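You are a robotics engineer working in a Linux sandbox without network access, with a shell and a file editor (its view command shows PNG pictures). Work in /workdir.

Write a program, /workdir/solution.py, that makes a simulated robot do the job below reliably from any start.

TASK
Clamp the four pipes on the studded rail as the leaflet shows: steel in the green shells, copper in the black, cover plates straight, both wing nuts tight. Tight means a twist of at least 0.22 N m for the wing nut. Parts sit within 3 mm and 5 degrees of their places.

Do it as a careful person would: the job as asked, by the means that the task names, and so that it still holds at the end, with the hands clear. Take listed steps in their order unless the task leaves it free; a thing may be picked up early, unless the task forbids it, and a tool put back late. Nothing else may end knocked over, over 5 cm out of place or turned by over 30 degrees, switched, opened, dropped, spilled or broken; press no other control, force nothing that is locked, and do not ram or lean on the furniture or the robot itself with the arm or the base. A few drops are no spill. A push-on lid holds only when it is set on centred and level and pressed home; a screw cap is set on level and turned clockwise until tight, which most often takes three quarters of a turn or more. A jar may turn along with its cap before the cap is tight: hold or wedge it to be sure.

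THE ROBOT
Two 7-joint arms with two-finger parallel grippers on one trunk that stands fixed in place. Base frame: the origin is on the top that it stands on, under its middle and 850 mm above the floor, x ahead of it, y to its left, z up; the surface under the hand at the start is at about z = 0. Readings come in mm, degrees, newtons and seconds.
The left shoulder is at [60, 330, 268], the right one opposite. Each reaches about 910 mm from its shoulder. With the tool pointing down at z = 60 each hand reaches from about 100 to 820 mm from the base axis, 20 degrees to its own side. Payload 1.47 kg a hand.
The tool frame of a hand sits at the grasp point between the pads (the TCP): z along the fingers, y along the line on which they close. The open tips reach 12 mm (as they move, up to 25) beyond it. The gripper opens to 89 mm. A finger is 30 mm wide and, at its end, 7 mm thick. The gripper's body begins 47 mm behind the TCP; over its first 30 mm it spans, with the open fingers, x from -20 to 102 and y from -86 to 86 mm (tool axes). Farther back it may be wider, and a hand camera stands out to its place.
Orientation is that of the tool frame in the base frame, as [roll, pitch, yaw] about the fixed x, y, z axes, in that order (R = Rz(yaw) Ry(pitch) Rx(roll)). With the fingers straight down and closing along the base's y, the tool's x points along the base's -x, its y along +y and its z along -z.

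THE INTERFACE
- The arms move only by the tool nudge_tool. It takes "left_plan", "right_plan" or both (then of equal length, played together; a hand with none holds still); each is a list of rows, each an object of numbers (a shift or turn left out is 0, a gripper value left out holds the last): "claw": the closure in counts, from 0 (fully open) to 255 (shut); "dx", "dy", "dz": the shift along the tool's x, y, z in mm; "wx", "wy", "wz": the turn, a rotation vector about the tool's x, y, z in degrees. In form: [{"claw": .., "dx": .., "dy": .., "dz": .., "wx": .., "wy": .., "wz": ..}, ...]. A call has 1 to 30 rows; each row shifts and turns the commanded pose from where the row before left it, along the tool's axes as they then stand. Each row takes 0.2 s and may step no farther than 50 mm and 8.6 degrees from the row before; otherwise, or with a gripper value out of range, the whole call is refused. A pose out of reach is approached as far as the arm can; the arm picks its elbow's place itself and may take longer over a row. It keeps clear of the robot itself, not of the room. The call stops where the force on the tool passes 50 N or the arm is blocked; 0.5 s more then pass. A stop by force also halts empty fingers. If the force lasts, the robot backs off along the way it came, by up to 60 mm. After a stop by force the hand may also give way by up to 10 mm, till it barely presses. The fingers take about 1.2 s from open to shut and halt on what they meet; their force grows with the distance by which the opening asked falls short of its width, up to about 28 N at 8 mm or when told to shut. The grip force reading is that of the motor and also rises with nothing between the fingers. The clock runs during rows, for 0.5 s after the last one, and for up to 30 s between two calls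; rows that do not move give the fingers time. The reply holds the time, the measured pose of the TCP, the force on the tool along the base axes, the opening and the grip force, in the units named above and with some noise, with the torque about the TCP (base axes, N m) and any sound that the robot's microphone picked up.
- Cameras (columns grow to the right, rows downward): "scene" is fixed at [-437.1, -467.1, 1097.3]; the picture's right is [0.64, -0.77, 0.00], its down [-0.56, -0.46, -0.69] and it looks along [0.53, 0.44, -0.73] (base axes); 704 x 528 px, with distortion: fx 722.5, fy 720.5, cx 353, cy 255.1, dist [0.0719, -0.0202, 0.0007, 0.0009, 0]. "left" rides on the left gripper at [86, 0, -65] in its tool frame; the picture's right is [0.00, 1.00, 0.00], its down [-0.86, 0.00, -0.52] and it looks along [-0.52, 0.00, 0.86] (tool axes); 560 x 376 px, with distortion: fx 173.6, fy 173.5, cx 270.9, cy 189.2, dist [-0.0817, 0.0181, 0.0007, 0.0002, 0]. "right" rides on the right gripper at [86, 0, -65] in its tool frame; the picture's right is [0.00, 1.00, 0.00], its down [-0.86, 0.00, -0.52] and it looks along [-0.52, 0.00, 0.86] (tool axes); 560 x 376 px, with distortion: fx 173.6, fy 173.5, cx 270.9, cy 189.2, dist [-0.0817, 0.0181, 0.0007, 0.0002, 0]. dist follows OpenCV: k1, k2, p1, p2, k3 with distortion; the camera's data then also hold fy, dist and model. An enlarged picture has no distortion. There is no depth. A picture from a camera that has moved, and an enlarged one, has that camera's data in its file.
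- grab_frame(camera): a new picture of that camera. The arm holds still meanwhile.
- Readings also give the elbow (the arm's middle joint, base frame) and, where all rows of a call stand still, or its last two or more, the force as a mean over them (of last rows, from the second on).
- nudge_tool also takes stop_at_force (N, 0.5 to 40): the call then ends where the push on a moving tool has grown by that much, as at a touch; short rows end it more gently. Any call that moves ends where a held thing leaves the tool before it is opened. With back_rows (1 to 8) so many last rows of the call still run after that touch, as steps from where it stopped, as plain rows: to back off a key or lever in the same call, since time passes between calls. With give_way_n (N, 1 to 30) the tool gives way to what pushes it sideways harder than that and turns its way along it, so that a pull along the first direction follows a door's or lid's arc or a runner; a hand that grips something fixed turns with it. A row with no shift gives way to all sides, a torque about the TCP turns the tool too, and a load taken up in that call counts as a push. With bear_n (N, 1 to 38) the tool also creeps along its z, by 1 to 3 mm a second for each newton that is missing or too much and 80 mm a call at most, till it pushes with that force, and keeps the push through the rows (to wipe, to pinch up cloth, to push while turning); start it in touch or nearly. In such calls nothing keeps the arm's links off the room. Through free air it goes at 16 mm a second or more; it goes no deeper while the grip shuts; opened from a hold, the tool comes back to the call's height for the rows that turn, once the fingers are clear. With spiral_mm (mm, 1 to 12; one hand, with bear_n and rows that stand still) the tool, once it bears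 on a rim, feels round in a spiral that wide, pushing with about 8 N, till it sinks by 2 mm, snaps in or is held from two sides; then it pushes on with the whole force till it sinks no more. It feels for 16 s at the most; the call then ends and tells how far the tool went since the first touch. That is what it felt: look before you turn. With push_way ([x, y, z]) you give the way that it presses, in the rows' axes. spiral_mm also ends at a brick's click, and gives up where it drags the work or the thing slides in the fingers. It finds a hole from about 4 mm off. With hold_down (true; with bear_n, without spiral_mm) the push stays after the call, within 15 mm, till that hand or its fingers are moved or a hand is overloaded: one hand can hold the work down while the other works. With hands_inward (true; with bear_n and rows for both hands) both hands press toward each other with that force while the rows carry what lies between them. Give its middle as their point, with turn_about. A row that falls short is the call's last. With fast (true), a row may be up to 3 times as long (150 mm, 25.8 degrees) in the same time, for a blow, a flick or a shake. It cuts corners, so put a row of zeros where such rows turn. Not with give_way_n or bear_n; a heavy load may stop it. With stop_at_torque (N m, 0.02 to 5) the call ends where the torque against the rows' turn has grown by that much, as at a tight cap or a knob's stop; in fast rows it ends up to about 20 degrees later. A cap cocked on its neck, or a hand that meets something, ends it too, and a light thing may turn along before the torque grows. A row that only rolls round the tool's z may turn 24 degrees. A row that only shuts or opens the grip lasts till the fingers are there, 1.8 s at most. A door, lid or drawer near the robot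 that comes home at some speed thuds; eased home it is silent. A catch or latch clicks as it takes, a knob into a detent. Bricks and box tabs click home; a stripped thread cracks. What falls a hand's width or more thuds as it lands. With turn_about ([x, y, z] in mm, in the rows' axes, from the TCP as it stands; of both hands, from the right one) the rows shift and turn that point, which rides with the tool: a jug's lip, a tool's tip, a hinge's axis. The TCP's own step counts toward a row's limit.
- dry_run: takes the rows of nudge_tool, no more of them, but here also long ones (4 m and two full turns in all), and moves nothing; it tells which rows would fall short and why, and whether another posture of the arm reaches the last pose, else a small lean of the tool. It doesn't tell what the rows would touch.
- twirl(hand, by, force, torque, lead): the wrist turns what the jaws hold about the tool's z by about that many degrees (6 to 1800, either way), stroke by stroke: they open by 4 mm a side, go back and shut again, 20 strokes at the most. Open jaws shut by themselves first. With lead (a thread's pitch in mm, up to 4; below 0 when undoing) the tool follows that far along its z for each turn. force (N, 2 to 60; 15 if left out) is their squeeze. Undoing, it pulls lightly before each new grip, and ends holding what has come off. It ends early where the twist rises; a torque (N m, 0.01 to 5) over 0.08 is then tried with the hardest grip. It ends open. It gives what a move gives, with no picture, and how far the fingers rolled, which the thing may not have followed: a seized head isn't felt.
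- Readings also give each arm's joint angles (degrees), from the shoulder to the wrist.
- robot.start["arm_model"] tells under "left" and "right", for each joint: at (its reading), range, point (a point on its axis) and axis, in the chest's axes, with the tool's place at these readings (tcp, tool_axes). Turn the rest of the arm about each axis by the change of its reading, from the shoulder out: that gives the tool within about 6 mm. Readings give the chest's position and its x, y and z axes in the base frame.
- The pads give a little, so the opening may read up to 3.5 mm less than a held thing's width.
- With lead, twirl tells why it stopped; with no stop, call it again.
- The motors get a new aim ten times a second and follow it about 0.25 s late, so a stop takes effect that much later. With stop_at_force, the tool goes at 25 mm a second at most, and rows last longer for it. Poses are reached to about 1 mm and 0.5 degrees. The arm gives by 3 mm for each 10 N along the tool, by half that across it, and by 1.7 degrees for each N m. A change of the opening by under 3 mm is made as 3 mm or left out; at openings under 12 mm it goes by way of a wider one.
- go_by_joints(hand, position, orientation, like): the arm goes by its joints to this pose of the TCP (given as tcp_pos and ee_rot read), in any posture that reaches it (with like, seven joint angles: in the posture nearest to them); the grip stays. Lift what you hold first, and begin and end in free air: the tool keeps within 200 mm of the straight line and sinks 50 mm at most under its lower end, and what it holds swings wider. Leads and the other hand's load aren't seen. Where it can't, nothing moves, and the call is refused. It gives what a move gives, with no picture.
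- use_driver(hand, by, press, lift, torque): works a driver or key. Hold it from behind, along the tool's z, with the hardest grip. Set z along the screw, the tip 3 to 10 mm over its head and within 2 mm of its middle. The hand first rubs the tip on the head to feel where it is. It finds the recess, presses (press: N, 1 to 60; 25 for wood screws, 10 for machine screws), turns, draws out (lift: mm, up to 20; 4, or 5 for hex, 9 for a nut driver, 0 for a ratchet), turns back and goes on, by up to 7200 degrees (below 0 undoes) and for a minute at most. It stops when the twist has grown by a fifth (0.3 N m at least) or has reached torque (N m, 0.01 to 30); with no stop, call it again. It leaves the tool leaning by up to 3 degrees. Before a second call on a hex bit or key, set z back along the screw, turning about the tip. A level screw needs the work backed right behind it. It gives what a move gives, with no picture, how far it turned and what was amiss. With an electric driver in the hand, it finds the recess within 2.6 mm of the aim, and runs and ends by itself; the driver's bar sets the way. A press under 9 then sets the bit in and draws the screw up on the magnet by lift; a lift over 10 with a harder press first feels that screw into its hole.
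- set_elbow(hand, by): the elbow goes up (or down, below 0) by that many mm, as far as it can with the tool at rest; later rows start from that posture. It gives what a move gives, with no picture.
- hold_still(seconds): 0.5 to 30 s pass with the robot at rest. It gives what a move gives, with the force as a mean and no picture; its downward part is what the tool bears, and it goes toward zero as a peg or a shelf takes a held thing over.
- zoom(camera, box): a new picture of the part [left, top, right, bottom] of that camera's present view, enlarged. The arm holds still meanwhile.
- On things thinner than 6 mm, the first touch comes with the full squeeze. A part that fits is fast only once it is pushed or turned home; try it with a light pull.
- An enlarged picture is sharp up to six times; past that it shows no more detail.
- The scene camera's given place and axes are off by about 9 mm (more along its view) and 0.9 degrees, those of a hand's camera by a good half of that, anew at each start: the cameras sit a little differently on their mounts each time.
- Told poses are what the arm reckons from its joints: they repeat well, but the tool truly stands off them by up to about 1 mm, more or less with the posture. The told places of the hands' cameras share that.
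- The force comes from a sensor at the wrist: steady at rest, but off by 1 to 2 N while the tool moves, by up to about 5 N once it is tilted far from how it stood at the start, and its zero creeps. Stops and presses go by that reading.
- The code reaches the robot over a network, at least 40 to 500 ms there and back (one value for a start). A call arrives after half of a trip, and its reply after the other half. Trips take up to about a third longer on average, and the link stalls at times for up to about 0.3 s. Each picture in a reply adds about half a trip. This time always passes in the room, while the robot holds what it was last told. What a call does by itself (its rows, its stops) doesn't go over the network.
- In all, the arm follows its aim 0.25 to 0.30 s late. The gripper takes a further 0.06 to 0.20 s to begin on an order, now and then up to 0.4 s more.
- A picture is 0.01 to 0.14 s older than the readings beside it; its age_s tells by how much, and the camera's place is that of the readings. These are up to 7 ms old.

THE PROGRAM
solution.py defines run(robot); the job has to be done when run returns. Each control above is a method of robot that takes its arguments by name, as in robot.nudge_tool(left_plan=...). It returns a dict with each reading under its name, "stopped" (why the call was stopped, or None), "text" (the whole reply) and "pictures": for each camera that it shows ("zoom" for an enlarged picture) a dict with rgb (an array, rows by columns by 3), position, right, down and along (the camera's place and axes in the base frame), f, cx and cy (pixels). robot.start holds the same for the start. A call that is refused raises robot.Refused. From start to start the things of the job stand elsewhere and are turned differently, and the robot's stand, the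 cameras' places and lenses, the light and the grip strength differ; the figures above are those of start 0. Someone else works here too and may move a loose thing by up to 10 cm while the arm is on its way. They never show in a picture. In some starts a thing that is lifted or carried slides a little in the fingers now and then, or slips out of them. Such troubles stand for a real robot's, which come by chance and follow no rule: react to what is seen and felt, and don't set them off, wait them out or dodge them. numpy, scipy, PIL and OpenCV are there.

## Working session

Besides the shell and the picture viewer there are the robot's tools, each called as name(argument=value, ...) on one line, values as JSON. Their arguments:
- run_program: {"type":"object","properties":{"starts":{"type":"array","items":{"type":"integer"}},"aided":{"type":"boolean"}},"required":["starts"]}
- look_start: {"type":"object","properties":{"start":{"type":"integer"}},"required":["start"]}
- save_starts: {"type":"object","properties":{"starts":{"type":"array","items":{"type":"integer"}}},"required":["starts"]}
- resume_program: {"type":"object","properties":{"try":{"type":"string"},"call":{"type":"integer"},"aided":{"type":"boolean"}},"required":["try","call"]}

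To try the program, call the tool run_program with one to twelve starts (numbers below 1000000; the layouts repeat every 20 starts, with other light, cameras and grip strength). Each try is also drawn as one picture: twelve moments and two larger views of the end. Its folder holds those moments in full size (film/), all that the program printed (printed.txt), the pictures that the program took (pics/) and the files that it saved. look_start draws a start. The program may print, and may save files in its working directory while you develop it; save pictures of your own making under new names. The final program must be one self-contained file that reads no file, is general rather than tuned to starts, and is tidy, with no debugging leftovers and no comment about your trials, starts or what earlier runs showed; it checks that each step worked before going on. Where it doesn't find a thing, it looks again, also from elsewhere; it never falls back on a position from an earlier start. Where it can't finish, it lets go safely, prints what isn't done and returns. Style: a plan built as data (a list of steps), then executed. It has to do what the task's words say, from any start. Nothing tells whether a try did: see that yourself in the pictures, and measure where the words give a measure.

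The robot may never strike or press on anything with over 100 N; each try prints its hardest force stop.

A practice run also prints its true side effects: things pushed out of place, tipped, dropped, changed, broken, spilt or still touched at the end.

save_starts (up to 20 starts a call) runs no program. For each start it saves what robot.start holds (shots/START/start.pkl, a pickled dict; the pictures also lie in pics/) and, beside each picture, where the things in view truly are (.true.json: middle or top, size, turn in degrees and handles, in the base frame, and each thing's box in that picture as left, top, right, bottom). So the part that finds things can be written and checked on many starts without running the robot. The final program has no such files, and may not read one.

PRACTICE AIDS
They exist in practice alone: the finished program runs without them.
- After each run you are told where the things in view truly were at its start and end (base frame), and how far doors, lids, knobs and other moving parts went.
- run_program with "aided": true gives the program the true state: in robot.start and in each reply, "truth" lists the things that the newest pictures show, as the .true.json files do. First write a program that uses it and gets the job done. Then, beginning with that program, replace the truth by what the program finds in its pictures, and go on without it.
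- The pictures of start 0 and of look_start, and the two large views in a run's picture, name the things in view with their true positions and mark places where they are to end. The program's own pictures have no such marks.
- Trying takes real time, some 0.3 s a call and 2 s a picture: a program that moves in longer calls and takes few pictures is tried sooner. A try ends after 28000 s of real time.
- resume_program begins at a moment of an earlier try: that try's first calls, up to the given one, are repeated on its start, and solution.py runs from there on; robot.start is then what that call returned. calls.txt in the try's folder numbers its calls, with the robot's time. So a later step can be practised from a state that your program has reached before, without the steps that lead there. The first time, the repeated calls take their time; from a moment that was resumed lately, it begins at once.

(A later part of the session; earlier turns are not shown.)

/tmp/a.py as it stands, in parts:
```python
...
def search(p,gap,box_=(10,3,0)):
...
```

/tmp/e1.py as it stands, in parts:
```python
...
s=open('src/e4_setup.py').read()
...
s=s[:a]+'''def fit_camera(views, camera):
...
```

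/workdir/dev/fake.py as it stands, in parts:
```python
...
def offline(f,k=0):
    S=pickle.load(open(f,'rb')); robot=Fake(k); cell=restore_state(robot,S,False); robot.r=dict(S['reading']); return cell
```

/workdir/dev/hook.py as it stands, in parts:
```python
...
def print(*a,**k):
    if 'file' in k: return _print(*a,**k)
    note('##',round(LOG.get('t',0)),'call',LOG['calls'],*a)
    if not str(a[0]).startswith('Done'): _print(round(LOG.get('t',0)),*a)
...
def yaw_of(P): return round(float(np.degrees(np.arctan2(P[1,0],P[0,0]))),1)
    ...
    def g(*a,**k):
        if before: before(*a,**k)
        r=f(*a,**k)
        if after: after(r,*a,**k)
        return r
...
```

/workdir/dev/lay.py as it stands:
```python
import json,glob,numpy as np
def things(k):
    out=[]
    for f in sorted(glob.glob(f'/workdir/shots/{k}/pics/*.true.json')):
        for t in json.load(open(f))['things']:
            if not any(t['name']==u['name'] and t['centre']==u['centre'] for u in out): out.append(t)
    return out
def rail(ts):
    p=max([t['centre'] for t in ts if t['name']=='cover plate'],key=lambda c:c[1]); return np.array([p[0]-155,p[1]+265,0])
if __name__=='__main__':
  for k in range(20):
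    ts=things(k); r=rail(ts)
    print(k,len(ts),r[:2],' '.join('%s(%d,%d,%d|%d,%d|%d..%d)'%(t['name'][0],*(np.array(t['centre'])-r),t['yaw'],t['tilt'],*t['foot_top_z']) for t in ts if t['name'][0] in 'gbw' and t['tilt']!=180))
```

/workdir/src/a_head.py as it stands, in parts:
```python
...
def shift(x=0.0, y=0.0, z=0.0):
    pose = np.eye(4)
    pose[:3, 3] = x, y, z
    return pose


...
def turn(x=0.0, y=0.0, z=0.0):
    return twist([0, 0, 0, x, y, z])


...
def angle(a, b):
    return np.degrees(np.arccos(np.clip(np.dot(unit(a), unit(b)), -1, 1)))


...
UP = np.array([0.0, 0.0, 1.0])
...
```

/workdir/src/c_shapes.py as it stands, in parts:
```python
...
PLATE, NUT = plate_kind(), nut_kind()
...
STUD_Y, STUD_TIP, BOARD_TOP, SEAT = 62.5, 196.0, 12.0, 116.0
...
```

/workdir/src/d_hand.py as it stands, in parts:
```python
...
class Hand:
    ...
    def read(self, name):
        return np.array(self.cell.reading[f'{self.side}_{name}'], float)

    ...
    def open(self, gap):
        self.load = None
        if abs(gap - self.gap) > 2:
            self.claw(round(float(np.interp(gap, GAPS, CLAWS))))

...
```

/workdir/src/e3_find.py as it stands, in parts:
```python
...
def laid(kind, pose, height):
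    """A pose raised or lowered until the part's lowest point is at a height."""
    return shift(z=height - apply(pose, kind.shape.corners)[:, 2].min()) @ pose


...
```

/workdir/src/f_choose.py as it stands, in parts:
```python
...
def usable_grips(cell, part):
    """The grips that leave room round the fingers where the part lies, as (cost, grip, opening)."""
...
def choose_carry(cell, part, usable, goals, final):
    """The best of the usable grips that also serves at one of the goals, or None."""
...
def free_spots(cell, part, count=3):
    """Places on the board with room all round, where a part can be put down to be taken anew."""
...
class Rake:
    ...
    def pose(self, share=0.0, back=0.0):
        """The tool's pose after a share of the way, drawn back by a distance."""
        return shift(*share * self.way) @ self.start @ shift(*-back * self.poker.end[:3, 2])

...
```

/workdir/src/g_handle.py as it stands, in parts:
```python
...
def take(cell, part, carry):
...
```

```bash
cd /workdir && cat dev/dry.py dev/blind.py dev/off.py | cut -c1-240
```

```text
# run a dev script on the kinematic stand-in: dry.py layout files...
import sys,os
exec(open('/workdir/dev/load.py').read()); exec(open('/workdir/dev/fake.py').read())
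import shutil; D=os.environ.get('DRY','/tmp/dry'); shutil.rmtree(D,ignore_errors=True); os.makedirs(D); os.chdir(D)
LOG={'n':0,'label':'','truth':lay.things(int(sys.argv[1])),'calls':0}
for f in sys.argv[2:]: exec(compile(open('/workdir/dev/'+f).read(),f,'exec'))
run(Fake(int(sys.argv[1])))
# perception replaced by the model, for checking the logic and the ways offline
class _V:
    def __init__(s,hand): s.hand=hand; s.name='-'
def snap(hand,points,margin): return _V(hand)
def get_ready(cell):
    ts=things_of(cell.robot.start['truth']); cell.board=cell.rail=truth_rail(ts); cell.parts=[truth_part(t,cell.rail) for t in ts]
def identify(cell,views,kind,point,radius,guess=None,without=None):
    if kind is NUT and 1<angle(guess[:3,2],UP)<35: guess=laid(kind,guess@aligning(UP,guess[2,:3]),12)
    return Fit(1,1,guess)
def fit_on_rail(cell,view,part,pose): return Fit(1,1,pose)
def fit_rail(cell,views,rail,*a): return Fit(1,1,rail)
def seen_in_hand(hand,*a): return hand.load_pose
def feed_over_stud(hand,goal): hand.glide(goal@inverse(hand.load_pose))
_g=grasp
def grasp(hand,part,grip): LOG['width']=grip.width; _g(hand,part,grip)
def _nut(cell,carry,place):
    h=carry.hand; p=h.load; h.glide(carry.goal@inverse(h.load_pose)); release(h); p.pose=carry.goal; p.placed=True
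for _s in PLAN[-2:]: _s.mount=_nut
_co=Step.carry_out
def carry_out(step,cell):
    try: _co(step,cell,6)
    except Trouble as e:
        survey(cell,[]); p=min((p for p in cell.parts if p.kind is step.kind and not p.placed),key=lambda p:overturn(p.pose,step.goals(cell))); print('FAILED',step.words,p.pose[:3,3]-cell.rail[:3,3]); p.pose=step.goals(cell)[0]; p.placed=Tr
Step.carry_out=carry_out; PLAN[0].carry_out=get_ready
def sink(hand,goal,distance): hand.glide(goal@inverse(hand.load_pose))
_lo=lay_on
def lay_on2(cell,carry,place):
    h=carry.hand; p=h.load; h.glide(carry.goal@inverse(h.load_pose)); release(h); p.pose=carry.goal; p.placed=True
for _s in PLAN: _s.mount=lay_on2
def survey(cell,kinds,near=None): cell.parts+=LOG.pop('lost',[])
def _lose(cell,p): cell.parts.remove(p); LOG.setdefault('lost',[]).append(p)
Cell.lose=_lose
_do=rake_out
def rake_out(cell,part,d):
    LOG['width']=0; _do(cell,part,d); print('rake',part.kind.name,d.way.round(),'PIPE' if d.poker.pipe else '')
    if cell.ground(part.pose[:3,3])==0:
        ups=[(r@t)[2,:3] for r in part.kind.rests for t in part.kind.twins]; up=min(ups,key=lambda u:angle(u,part.pose[2,:3])); part.pose=laid(part.kind,part.pose@aligning(up,part.pose[2,:3]),0)
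exec(open('/workdir/dev/load.py').read()); exec(open('/workdir/dev/fake.py').read()); LOG={}
_h=open('/workdir/dev/hook.py').read(); exec(_h[_h.index('def restore_state'):])
```

```bash
cd /workdir && awk '$1>=110 && $1<=126' runs/041_start176/moves.txt | cut -c1-130; echo; awk '$1>=378 && $1<=398' runs/041_start169/moves.txt | cut -c1-130; echo;  awk '$1>=361 && $1<=384' runs/041_start163/moves.txt | cut -c1-130; python3 - <<'E'
import pickle
S=pickle.load(open('/workdir/runs/041_start176/'+sorted(f for f in __import__('os').listdir('/workdir/runs/041_start176') if f.startswith('s0'))[0],'rb'))
print(S['start']['arm_model']['right']['range'],S['start']['arm_model']['left']['range'])
E
```

```text
111 157 l nudge [ 52. -34. -49.  98. -24. 104.  -2.] [403.  476.6 434.2] 40.8 [0.1 0.5 0.4] 0.0 
112 159 r go_by [ 51. -20. -15. 109. -12.  84.  33.] [ 410.9 -140.7  406. ] 37.6 [-0.6 -0.1  0.2] -0.01 
113 161 r go_by [ 53. -34. -49.  98. -25. 104.  -2.] [ 403.4 -475.6  433.8] 37.6 [-0.3  0.   0. ] -0.01 
114 164 l go_by [ 53. -33. -49. 105.  21.  59.   4.] [536.8 309.  549.2] 40.8 [-0.3 -1.2 -0.6] 0.14 
115 165 l go_by [ 57. -35. -49. 113.  65.  14.  11.] [612.7 385.7 606.6] 40.8 [-2.1  1.3 -0.1] 0.04 
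116 167 l go_by [ 59. -36. -49. 122. 108. -32.  19.] [551.1 476.6 408.3] 40.8 [-2.7  0.5  0. ] -0.06 
117 169 l go_by [ 60. -35. -48. 129. 154. -77.  24.] [288.8 394.9 274.2] 40.8 [ 0.5 -0.1  0. ] 0.01 
118 170 l go_by [ 73. -31. -71. 147. 142. -51.  32.] [288.7 394.9 114.8] 40.8 [ 0.2 -0.1  0.7] 0.0 
120 172 l nudge stop_a [ 81. -27. -81. 148. 140. -44.  33.] [290.9 394.3  79.8] 40.8 [-0.2  0.2  0.5] 0.0 
121 175 l nudge stop_a [ 91. -26. -92. 150. 136. -38.  37.] [290.5 393.9  49.1] 40.8 [-0.1 -0.4  0.2] 0.01 
122 176 l nudge [ 91. -26. -92. 150. 136. -38.  36.] [290.5 394.1  49.2] 24.8 [0.2 0.2 0.5] 0.01 
123 177 l nudge [ 77. -28. -76. 148. 141. -47.  32.] [289.8 393.9  94.2] 24.8 [-0.2  0.  -1.6] 0.0 
124 179 l go_by [ 64. -26. -56.  98. 152. -85.   9.] [365.7 451.3 400.5] 24.8 [-0.3  0.  -1.5] 0.0 
125 181 l go_by [ 60. -30. -43. 111. 114. -46.  -4.] [535.1 467.  466.3] 24.8 [-2.5  1.5 -1.3] -0.21 
126 181 l go_by [ 60. -30. -43. 111. 114. -46.  -4.] [535.1 467.  466.3] 24.8 [-2.5  1.5 -1.3] -0.21 

379 593 r nudge [ -54.  -35.   90.  141. -132.  -50.   47.] [ 222.4 -101.6   82.5] 57.4 [-0.4  0.1  0.1] 0.0 
380 597 r go_by [ -79.  -44.   90.  134. -127.  -60. -130.] [ 321.2 -155.4  102.1] 57.4 [-0.3  0.   0.1] 0.0 
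382 600 r nudge stop_a [ -83.  -44.   97.  136. -123.  -55. -133.] [ 321.1 -155.9   66.4] 57.4 [-0.3  0.   0.2] 0.0 
383 603 r nudge stop_a [ -87.  -45.  103.  137. -119.  -51. -136.] [ 320.8 -156.1   36. ] 57.4 [-0.4 -0.1  0.1] 0.01 
384 604 r nudge [ -87.  -45.  103.  137. -119.  -51. -136.] [ 320.7 -156.1   36.2] 40.3 [-0.3  0.   0.3] 0.01 
386 606 r nudge [ -81.  -43.   94.  135. -125.  -56. -131.] [ 320.7 -155.8   81.4] 40.3 [-0.2  0.  -0.1] 0.0 
387 610 r go_by [ -73.  -41.   79.  113. -137.  -78. -116.] [ 338.1 -108.   243.2] 40.3 [-0.4  0.2 -0.1] 0.0 
388 612 r go_by [-100.  -35.   79.   66. -129.  -68.  -70.] [ 554.4 -111.6  496.6] 40.3 [ 0.1 -0.1 -0.7] 0.01 
389 614 r go_by [-88. -22.  77.  71. -96. -19. -88.] [626.  -94.7 753.2] 40.3 [ 0.5 -0.3 -0.9] 0.06 
390 614 r go_by [-88. -22.  77.  71. -96. -19. -88.] [626.  -94.7 753.2] 40.3 [ 0.5 -0.3 -0.9] 0.06 
391 614 r go_by [-88. -22.  77.  71. -96. -19. -88.] [626.  -94.7 753.2] 40.3 [ 0.5 -0.3 -0.9] 0.06 
392 615 r go_by [-82. -16.  77.  74. -87.  -4. -96.] [ 635.2 -144.5  795. ] 40.3 [ 0.2 -0.8 -0.9] 0.12 
393 616 r go_by [-80. -12.  77.  75. -81.   8. -99.] [ 646.6 -205.4  809.7] 40.3 [ 0.2 -0.1 -0.6] 0.02 
394 618 r go_by [ -73.   -5.   76.   78.  -64.   34. -109.] [ 668.7 -325.6  749.8] 40.3 [-0.1 -0.3 -0.6] 0.05 
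395 620 r go_by [ -57.    9.   70.   83.  -29.   85. -130.] [ 596.2 -350.3  439.9] 40.3 [ 0.2  0.  -0.1] 0.01 
397 623 r go_by [ -65.    0.   70.   92.   -5.   90. -146.] [ 523.9 -304.3  373.9] 0.0 [-0.4  0.1  0.2] 0.01 
398 624 r go_by [ -78.   16.   86.  111.  -18.   69. -136.] [ 542.7 -323.5  244. ] 0.0 [-0.3 -0.2 -0.2] 0.01 

362 634 r nudge [ 59.   5.  10. 107.  -4.  78. -19.] [234.4  94.6 247.1] 18.7 [-0.4 -0.3 -0.2] 0.03 
363 636 r go_by [46.  2. -1. 92.  2. 98. -4.] [358.6 -15.  352. ] 18.7 [-0.8 -0.8 -0.5] 0.01 
364 637 r go_by [ 33.  -2. -12. 105.   7.  92.  13.] [ 427.  -163.4  300.6] 18.7 [-0.6 -0.6  0. ] -0.02 
365 639 r go_by [ 10.   6. -14. 132.  14.  61.  24.] [ 426.9 -313.1   96.2] 18.7 [-0.6 -0.8 -0.2] -0.02 
367 642 r nudge stop_a [ 11.   9. -13. 135.  16.  56.  22.] [ 417.  -303.4   63.8] 18.7 [-0.6 -1.  -0.3] -0.04 
368 645 r nudge stop_a [ 11.  12. -12. 138.  18.  50.  20.] [ 408.6 -297.3   35.8] 18.7 [ 0.1 -1.   1.1] -0.03 
369 646 r nudge [ 11.  12. -12. 138.  18.  50.  20.] [ 408.4 -297.5   35.3] 10.4 [-0.3 -0.4  0.2] -0.02 
371 648 r nudge [ 12.   5. -12. 137.  15.  57.  24.] [ 408.7 -297.3   80.7] 10.4 [-0.8 -0.6 -0.3] -0.03 
372 651 r go_by [-15. -15.  24. 102. -12.  65. -13.] [ 560.5 -280.3  474.5] 10.4 [-0.1  0.2 -0.3] 0.01 
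373 655 r go_by [-46. -19.  49.  88. -78.   1.  31.] [ 585.7 -111.2  772.1] 10.4 [-1.7  0.4 -0.1] -0.06 
374 655 r go_by [-46. -19.  49.  88. -78.   1.  31.] [ 585.7 -111.2  772.1] 10.4 [-1.7  0.4 -0.1] -0.06 
375 655 r go_by [-46. -19.  49.  88. -78.   1.  31.] [ 585.7 -111.2  772.1] 10.4 [-1.7  0.4 -0.1] -0.06 
376 656 r go_by [-54. -21.  56.  85. -92. -15.  39.] [564.1 -40.  735.2] 10.4 [-1.4  0.1  0.2] -0.07 
377 658 r go_by [ -63.  -23.   62.   82. -107.  -33.   51.] [544.2  -8.7 658.8] 10.4 [-0.6  0.3  0.2] -0.08 
378 659 r go_by [ -79.  -27.   73.   75. -138.  -65.   71.] [495.4 -81.5 504.5] 10.4 [-0.2 -0.3  0.1] 0.05 
379 661 r go_by [ -47.  -25.   71.  136. -151.  -57.    6.] [ 265.4 -155.8  163. ] 10.4 [-0.7 -0.6  0.4] 0.01 
380 662 r go_by [ -63.  -27.   88.  141. -142.  -46.   -3.] [ 265.8 -154.9   91.9] 10.4 [-0.3 -0.6  0.3] 0.01 
382 665 r nudge stop_a [ -72.  -27.   98.  143. -137.  -41.   -8.] [ 265.8 -155.3   59.5] 10.4 [-0.2 -0.4  0. ] 0.01 
383 667 r nudge stop_a [ -75.  -28.  101.  144. -135.  -40.  -10.] [ 265.8 -155.2   49.1] 10.4 [-0.3 -0.4  0.5] 0.02 stopped in ro
384 668 r nudge [ -75.  -28.  101.  144. -135.  -40.  -10.] [ 265.8 -155.2   49. ] 18.4 [-0.4 -0.4  0.1] 0.02 
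[[-175.0, 175.0], [-116.0, 118.0], [-175.0, 175.0], [-3.0, 181.0], [-175.0, 175.0], [-95.0, 178.0], [-175.0, 175.0]] [[-175.0, 175.0], [-116.0, 118.0], [-175.0, 175.0], [-3.0, 181.0], [-175.0, 175.0], [-95.0, 178.0], [-175.0, 175.0]]
```

```bash
cd /workdir && cat > dev/slips.py <<'E'
import sys,glob,re,collections
T=collections.Counter(); S=collections.defaultdict(list)
for run in sorted(sum((glob.glob(f'/workdir/runs/{p}') for p in sys.argv[1:]),[])):
    key=None
    try: L=open(run+'/log.txt').readlines()
    except: continue
    for l in L:
        if l.startswith(' take'):
            key=(' '.join(l.split()[2:4]),re.search(r' w ([\d.]+)',l).group(1),'F' if 'FINAL' in l else 's'); c=int(l.split()[1]); lean=re.search(r'lean (\d+) -> (\d+)',l).groups()
            if key[0]=='wing nut' and key[1]=='40.8': key+=(lean[0],)
        if l.startswith('  gap') and key: T[key]+=1; gap=l.split()[1]
        if 'slipped' in l or 'turned in the' in l: S[key].append('%s(+%d,g%s)'%(run.split('start')[1],int(l.split()[3])-c,gap))
for k in sorted(T): print(k,T[k],len(S[k]),*S[k])
E
python3 dev/slips.py '037_*' '038_*' '040_*' '041_*'
```

```text
('black shell', '30.0', 'F') 68 3 139(+11,g29.9) 143(+10,g30.0) 176(+11,g30.0)
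('black shell', '68.0', 'F') 93 0
('black shell', '68.0', 's') 2 0
('copper pipe', '18.0', 'F') 89 3 139(+8,g17.7) 142(+9,g17.6) 176(+11,g17.6)
('copper pipe', '18.0', 's') 9 1 196(+10,g17.9)
('cover plate', '30.0', 'F') 32 4 136(+11,g30.0) 139(+11,g29.9) 143(+9,g30.0) 149(+11,g29.9)
('cover plate', '66.0', 'F') 48 2 152(+12,g65.9) 169(+12,g65.9)
('green shell', '30.0', 'F') 148 2 149(+10,g29.9) 152(+10,g30.1)
('green shell', '30.0', 's') 1 0
('green shell', '82.0', 'F') 18 0
('steel pipe', '25.0', 'F') 87 0
('wing nut', '10.5', 's') 27 0
('wing nut', '20.9', 's') 2 0
('wing nut', '3.8', 'F') 76 3 131(+10,g3.9) 140(+11,g4.0) 196(+13,g4.0)
('wing nut', '40.8', 's', '0') 89 3 149(+11,g40.5) 169(+19,g40.3) 196(+10,g40.4)
('wing nut', '40.8', 's', '45') 10 4 154(+8,g40.0) 174(+11,g39.9) 196(+13,g24.1) 196(+10,g40.4)
('wing nut', '40.8', 's', '60') 1 0
```

```bash
cd /workdir && cat dev/off.py | cut -c1-300; cat dev/fake.py | cut -c1-200 | head -50; grep -h -A3 "^ take.*wing nut.*w 40.8.*lean [1-9]" runs/03[78]_*/log.txt runs/04[01]_*/log.txt | cut -c1-170 | grep -v '^--' | grep -v identify; grep -c "^ take.*wing nut.*w 40.8.*lean [1-9]" runs/03[78]_*/log.txt runs/04[01]_*/log.txt | grep -v ':0'
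```

```text
exec(open('/workdir/dev/load.py').read()); exec(open('/workdir/dev/fake.py').read()); LOG={}
_h=open('/workdir/dev/hook.py').read(); exec(_h[_h.index('def restore_state'):])
import lay
class Fake:
    class Refused(Exception): pass
    def __init__(s,k):
        s.start=pickle.load(open(f'/workdir/shots/{k}/start.pkl','rb')); s.start['truth']=lay.things(k); s.r={k:v for k,v in s.start.items() if k not in('pictures','truth')}
        s.ch={h:Chain(s.start['arm_model'][h],shift(*s.start['chest position']),h=='left') for h in('left','right')}; s.n=0; s.verbose=False
    def set(s,h,q):
        T=s.ch[h].tool(q); s.r=dict(s.r); s.r[h+'_joint angles']=list(q); s.r[h+'_tcp_pos']=list(T[:3,3]); s.r[h+'_ee_rot']=list(Rotation.from_matrix(T[:3,:3]).as_euler('xyz',degrees=True)); s.r['stop
        return s.r
    def go_by_joints(s,hand,position,orientation,like):
        s.r['time_s']+=1+np.abs(np.array(like)-s.r[hand+'_joint angles']).max()/45
        if s.verbose: print('   go',hand,np.round(position),np.round(like))
        return s.set(hand,like)
    def nudge_tool(s,left_plan=None,right_plan=None,**o):
        h='left' if left_plan else 'right'; q=np.array(s.r[h+'_joint angles']); T=s.ch[h].tool(q)
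        for r in left_plan or right_plan:
            T=T@twist([r.get(k,0) for k in('dx','dy','dz','wx','wy','wz')]); q=s.ch[h].solve(T,[q])[0][0]
            if 'claw' in r: s.r[h+'_finger_gap']=float(np.interp(r['claw'],CLAWS[::-1],GAPS[::-1])) if r['claw']<255 else LOG.get('width',0)
        return s.set(h,q)
    def zoom(s,camera,box): return dict(pictures=dict(zoom=dict(rgb=np.zeros((375,560,3),np.uint8),f=500,cx=280,cy=187)))

def restore(v,k):
    """A cell on the stand-in in the state of a saved view."""
    robot=Fake(k); cell=Cell(robot); cell.board,cell.rail,cell.parts=v.cell.board,v.cell.rail,v.cell.parts
    for i,h in enumerate(cell.hands):
        if 'joints' in v.d: q=v.d['joints'][i]
        else:
            B=np.array([p[:3,3] for p,_ in v.d['robot'][20*i:20*i+20]])
            if h.side==v.hand.side:
                Q,ok=h.chain.solve(v.tool,USUAL_POSTURE+50*np.random.default_rng(1).normal(0,1,(1500,7))); Q=Q[ok&(h.chain.slack(Q)>0)]
                e=np.abs(h.chain.balls(Q)[0][:,:20]-B).max((1,2)); q=Q[e.argmin()]
            else: q=PARKED
        cell.reading=robot.set(h.side,q); h.aim=h.pose
    return robot,cell
def why(h,q):
    c,r=h.balls(np.array([q]),h.body()); link=np.r_[h.chain.ball_link,np.full(len(h.body()),7)]; m,far,near=link>1,link>4,link<3
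    oc,orr=h.other.balls(h.other.joints[None],h.other.body())
    return 'bench %.0f other %.0f mast %.0f self %.0f slack %.0f'%((distance_to_boxes(c[:,m],h.cell.solids())-r[m]).min(),distance_between_balls(c,r,oc[0],orr)[0],distance_between_balls(c[:,m],r[m],MA
def offline(f,k=0):
    S=pickle.load(open(f,'rb')); robot=Fake(k); cell=restore_state(robot,S,False); robot.r=dict(S['reading']); return cell
 take 556 wing nut [ -15.6 -250.7   20. ] right stage w 40.8 o 57 at [ 0.   3.7 -7. ] lean 45 -> 19 goal [ -16.  -249.9   24.9] tip 26
  gap 40.5 force [-0.1  0.1  0.8] [ 0.4  0.  -0.4 -0.  -0.2 -0. ]
  in hand 115 [-0.   2.1  0. ] [ 1.   0.1 -1.6] gap 40.5 err [ 0.8 -0.2 -0. ] (yaw 46.0 tilt 90)
 take 349 wing nut [ 248.  -312.5   20. ] right stage w 40.8 o 57 at [ 0.   3.7 -7. ] lean 45 -> 19 goal [ 225.6 -384.7   24.9] tip 26
  gap 40.3 force [-0.2  0.2 -0.6] [ 0.5  0.   0.5 -0.   0.2 -0. ]
  in hand 93 [ 0.   2.6 -0.1] [ 0.7 -0.1 -1.5] gap 40.3 err [0.4 1.3 0. ] (yaw -14.0 tilt 90)
 take 526 wing nut [ 244.9 -238.5   20. ] right stage w 40.8 o 57 at [ 0.   3.7 -7. ] lean 45 -> 19 goal [ -15.  -250.    24.9] tip 26
  gap 41.3 force [ 0.5 -0.4  0.8] [ 0.2  0.  -0.5 -0.   0.   0. ]
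  in hand 104 [-0.  -1.6  0. ] [-1.1 -0.   1.3] gap 41.3 err [-0.  -0.6  0. ] (yaw -33.0 tilt 90)
 take 428 wing nut [ 219.1 -226.4   20. ] right stage w 40.8 o 57 at [ 0.   8.7 11. ] lean 60 -> 60 goal [  28.8 -310.1   20. ] tip 90
  gap 41.2 force [ 0.1 -0.3  0.8] [ 0.3  0.  -0.   0.  -0.   0. ]
  in hand 97 [ 0.  -0.2 -0. ] [-0.7  0.1 -0. ] gap 41.2 err [-0.7  0.1  0. ] (yaw 179.0 tilt 90)
 take 344 wing nut [ 247.3 -312.2   20. ] right stage w 40.8 o 57 at [ 0.   3.7 -7. ] lean 45 -> 19 goal [ -43.1 -385.2   24.9] tip 26
  gap 40.0 force [-1.  -1.2  3.4] [-0.4  0.   0.7 -0.  -0.3 -0. ]
  in hand 91 [-0.2 -6.7  0.5] [ 0.5  0.  -0.6] gap 40.0 err [-0.4 -0.5 -1. ] (yaw -15.0 tilt 90)
 take 524 wing nut [  39.5 -251.3   20. ] right stage w 40.8 o 57 at [ 0.   3.7 -7. ] lean 45 -> 19 goal [  28.8 -385.1   24.9] tip 26
  gap 41.1 force [ 2.  -1.6  0.3] [-0.6  0.   0.1 -0.  -0.1 -0. ]
  in hand 112 [ 0.  -1.8  0.1] [-1.8  0.1  0.6] gap 41.1 err [0.2 0.1 0. ] (yaw 52.0 tilt 90)
 take 429 wing nut [ 245.2 -238.8   20. ] right stage w 40.8 o 57 at [ 0.   3.7 -7. ] lean 45 -> 19 goal [  29.  -385.1   24.9] tip 26
  gap 41.1 force [0.  0.2 0.5] [ 0.   0.   0.2  0.  -0.1  0. ]
  in hand 93 [ 0.1 -3.7 -0.5] [-1.9 -0.   0.2] gap 41.1 err [-0.1  0.7 -0. ] (yaw -33.0 tilt 90)
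 take 400 wing nut [ 267.5 -390.7   20. ] right stage w 40.8 o 49 at [ 0.   3.7 -7. ] lean 45 -> 19 goal [  30.4 -310.    24.9] tip 26
  gap 40.7 force [-0.2  0.  -0.1] [-0.5  0.  -0.3  0.   0.1 -0. ]
  in hand 100 [-0.1 -3.2  0.2] [-2.7 -0.2  1.5] gap 40.7 err [ 0.6 -0.8 -0. ] (yaw -139.0 tilt 90)
 take 363 wing nut [ 248.2 -314.9   20. ] right stage w 40.8 o 57 at [ 0.   3.7 -7. ] lean 45 -> 19 goal [ -30.7 -339.9   24.9] tip 26
  gap 39.9 force [ 0.5 -0.2  2.2] [-0.3  0.   1.   0.  -0.3  0. ]
  in hand 104 [-0.2 -5.1  0.6] [-0.8 -0.1  0.1] gap 39.9 err [ 0.3 -0.2 -0. ] (yaw -15.0 tilt 90)
 take 438 wing nut [  28.7 -385.2   20. ] right stage w 40.8 o 57 at [ 0.   3.7 -7. ] lean 45 -> 19 goal [  30.9 -384.9   24.9] tip 26
  gap 24.1 force [-7.3  0.5 10.3] [ 1.4  0.   3.  -0.   0.1 -0. ]
  in hand 110 [-0.   1.2  0. ] [-0.3  0.1  0.3] gap 24.1 err [ -2.   -1.1 -12. ] (yaw -151.0 tilt 99)
 take 568 wing nut [  30.3 -391.5   20. ] right stage w 40.8 o 57 at [ 0.   3.7 -7. ] lean 45 -> 19 goal [  30.9 -384.9   24.9] tip 26
  gap 40.4 force [-0.2  0.   1.1] [-0.3  0.   0.2 -0.   0.  -0. ]
  in hand 121 [ 0.1 -0.1 -0.2] [ 1.3  0.  -1.2] gap 40.4 err [-1.1  0.2  0. ] (yaw 50.0 tilt 90)
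runs/037_start132/log.txt:1
runs/037_start134/log.txt:1
runs/038_start145/log.txt:1
runs/040_start147/log.txt:1
runs/040_start154/log.txt:1
runs/040_start159/log.txt:1
runs/041_start165/log.txt:1
runs/041_start169/log.txt:1
runs/041_start174/log.txt:1
runs/041_start196/log.txt:2
```

```bash
cd /workdir && cat > dev/t_lean.py <<'E'
exec(open('/workdir/dev/off.py').read())
import re
def desc(c,part,cell): return 'none' if not c else '%s w %.1f up %s lean %.0f->%.0f cost %.1f goal %s tip %.0f'%(c.hand.side,c.grip.width,c.grip.up is not None,angle((part.pose@c.grip.pose)[:3,2],-UP),angle((c.goal@c.grip.pose)[:3,2],-UP),c.grip.cost,(c.goal[:3,3]-cell.board[:3,3]).round(),angle(c.goal[:3,2],UP))
for f in sorted(glob.glob('/workdir/runs/03[78]_*/log.txt')+glob.glob('/workdir/runs/04[01]_*/log.txt')):
    run=f[:-8]
    for l in open(f):
        if re.match(r' take.*wing nut.*w 40.8.*lean [1-9]',l):
            call=int(l.split()[1]); st=max(g for g in glob.glob(run+'/s*_choose.pkl') if int(g.split('/')[-1][1:4])<=call)
            try: cell=offline(st,int(run.split('start')[-1])%20)
            except Exception as e: print(run[-8:],'old state',e); continue
            p=np.array(re.findall(r'\[([^]]*)\]',l)[0].split(),float)+cell.board[:3,3]
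            part=min(cell.parts,key=lambda q:np.linalg.norm(q.pose[:3,3]-p)); usable=usable_grips(cell,part); spots=free_spots(cell,part)
            def stops(rests): return [laid(NUT,shift(*s)@turn(z=y)@r,BOARD_TOP) for s in spots for r in rests for y in range(0,360,45)]
            rocking=[turn(x=t) for t in(26,-26)]; side=[r@t for r in NUT.rests for t in NUT.twins[:2] if abs(r[2,0])<.01 and abs(angle(r[2,:3],UP)-90)<1]
            print(run[-8:],call,(p-cell.board[:3,3]).round(),yaw_of(part.pose) if 0 else '')
            print('   steep',desc(choose_carry(cell,part,[e for e in usable if e[1].up is not None and e[1].cost<.5],stops(rocking),False),part,cell))
            print('   other',desc(choose_carry(cell,part,[e for e in usable if e[1].cost<.5 or e[1].width<30],stops(side),False),part,cell))
E
time python3 dev/t_lean.py
```

```text
start132 556 [ -16. -251.   20.] 
   steep right w 40.8 up True lean 0->64 cost 0.0 goal [ -16. -250.   25.] tip 26
   other left w 40.8 up True lean 0->0 cost 0.0 goal [ -16. -250.   20.] tip 90
start134 349 [ 248. -312.   20.] 
   steep right w 40.8 up True lean 0->64 cost 0.0 goal [  31. -385.   25.] tip 26
   other right w 40.8 up True lean 0->0 cost 0.0 goal [ 226. -385.   20.] tip 90
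start145 526 [ 245. -238.   20.] 
   steep none
   other none
start147 428 [ 219. -226.   20.] 
   steep none
   other none
start154 344 [ 247. -312.   20.] 
   steep right w 40.8 up True lean 0->64 cost 0.0 goal [ -43. -385.   25.] tip 26
   other right w 40.8 up True lean 0->0 cost 0.2 goal [ -44. -310.   20.] tip 90
start159 524 [  40. -251.   20.] 
   steep right w 40.8 up True lean 0->64 cost 0.2 goal [  29. -385.   25.] tip 26
   other left w 40.8 up True lean 0->0 cost 0.0 goal [  29. -385.   20.] tip 90
start165 429 [ 245. -239.   20.] 
   steep none
   other none
start169 400 [ 268. -391.   20.] 
   steep right w 40.8 up True lean 0->64 cost 0.0 goal [  30. -310.   25.] tip 26
   other left w 40.8 up True lean 0->0 cost 0.0 goal [ -15. -250.   20.] tip 90
start174 363 [ 248. -315.   20.] 
   steep none
   other right w 10.5 up False lean 0->0 cost 2.7 goal [ 224. -385.   20.] tip 90
start196 438 [  29. -385.   20.] 
   steep right w 40.8 up True lean 0->64 cost 0.0 goal [  31. -385.   25.] tip 26
   other left w 40.8 up True lean 0->0 cost 0.0 goal [  31. -385.   20.] tip 90
start196 568 [  30. -392.   20.] 
   steep left w 40.8 up True lean 0->64 cost 0.2 goal [  31. -310.   25.] tip 26
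   other left w 40.8 up True lean 0->0 cost 0.0 goal [  31. -310.   20.] tip 90
real	0m43.582s
user	0m38.746s
sys	0m4.448s
```

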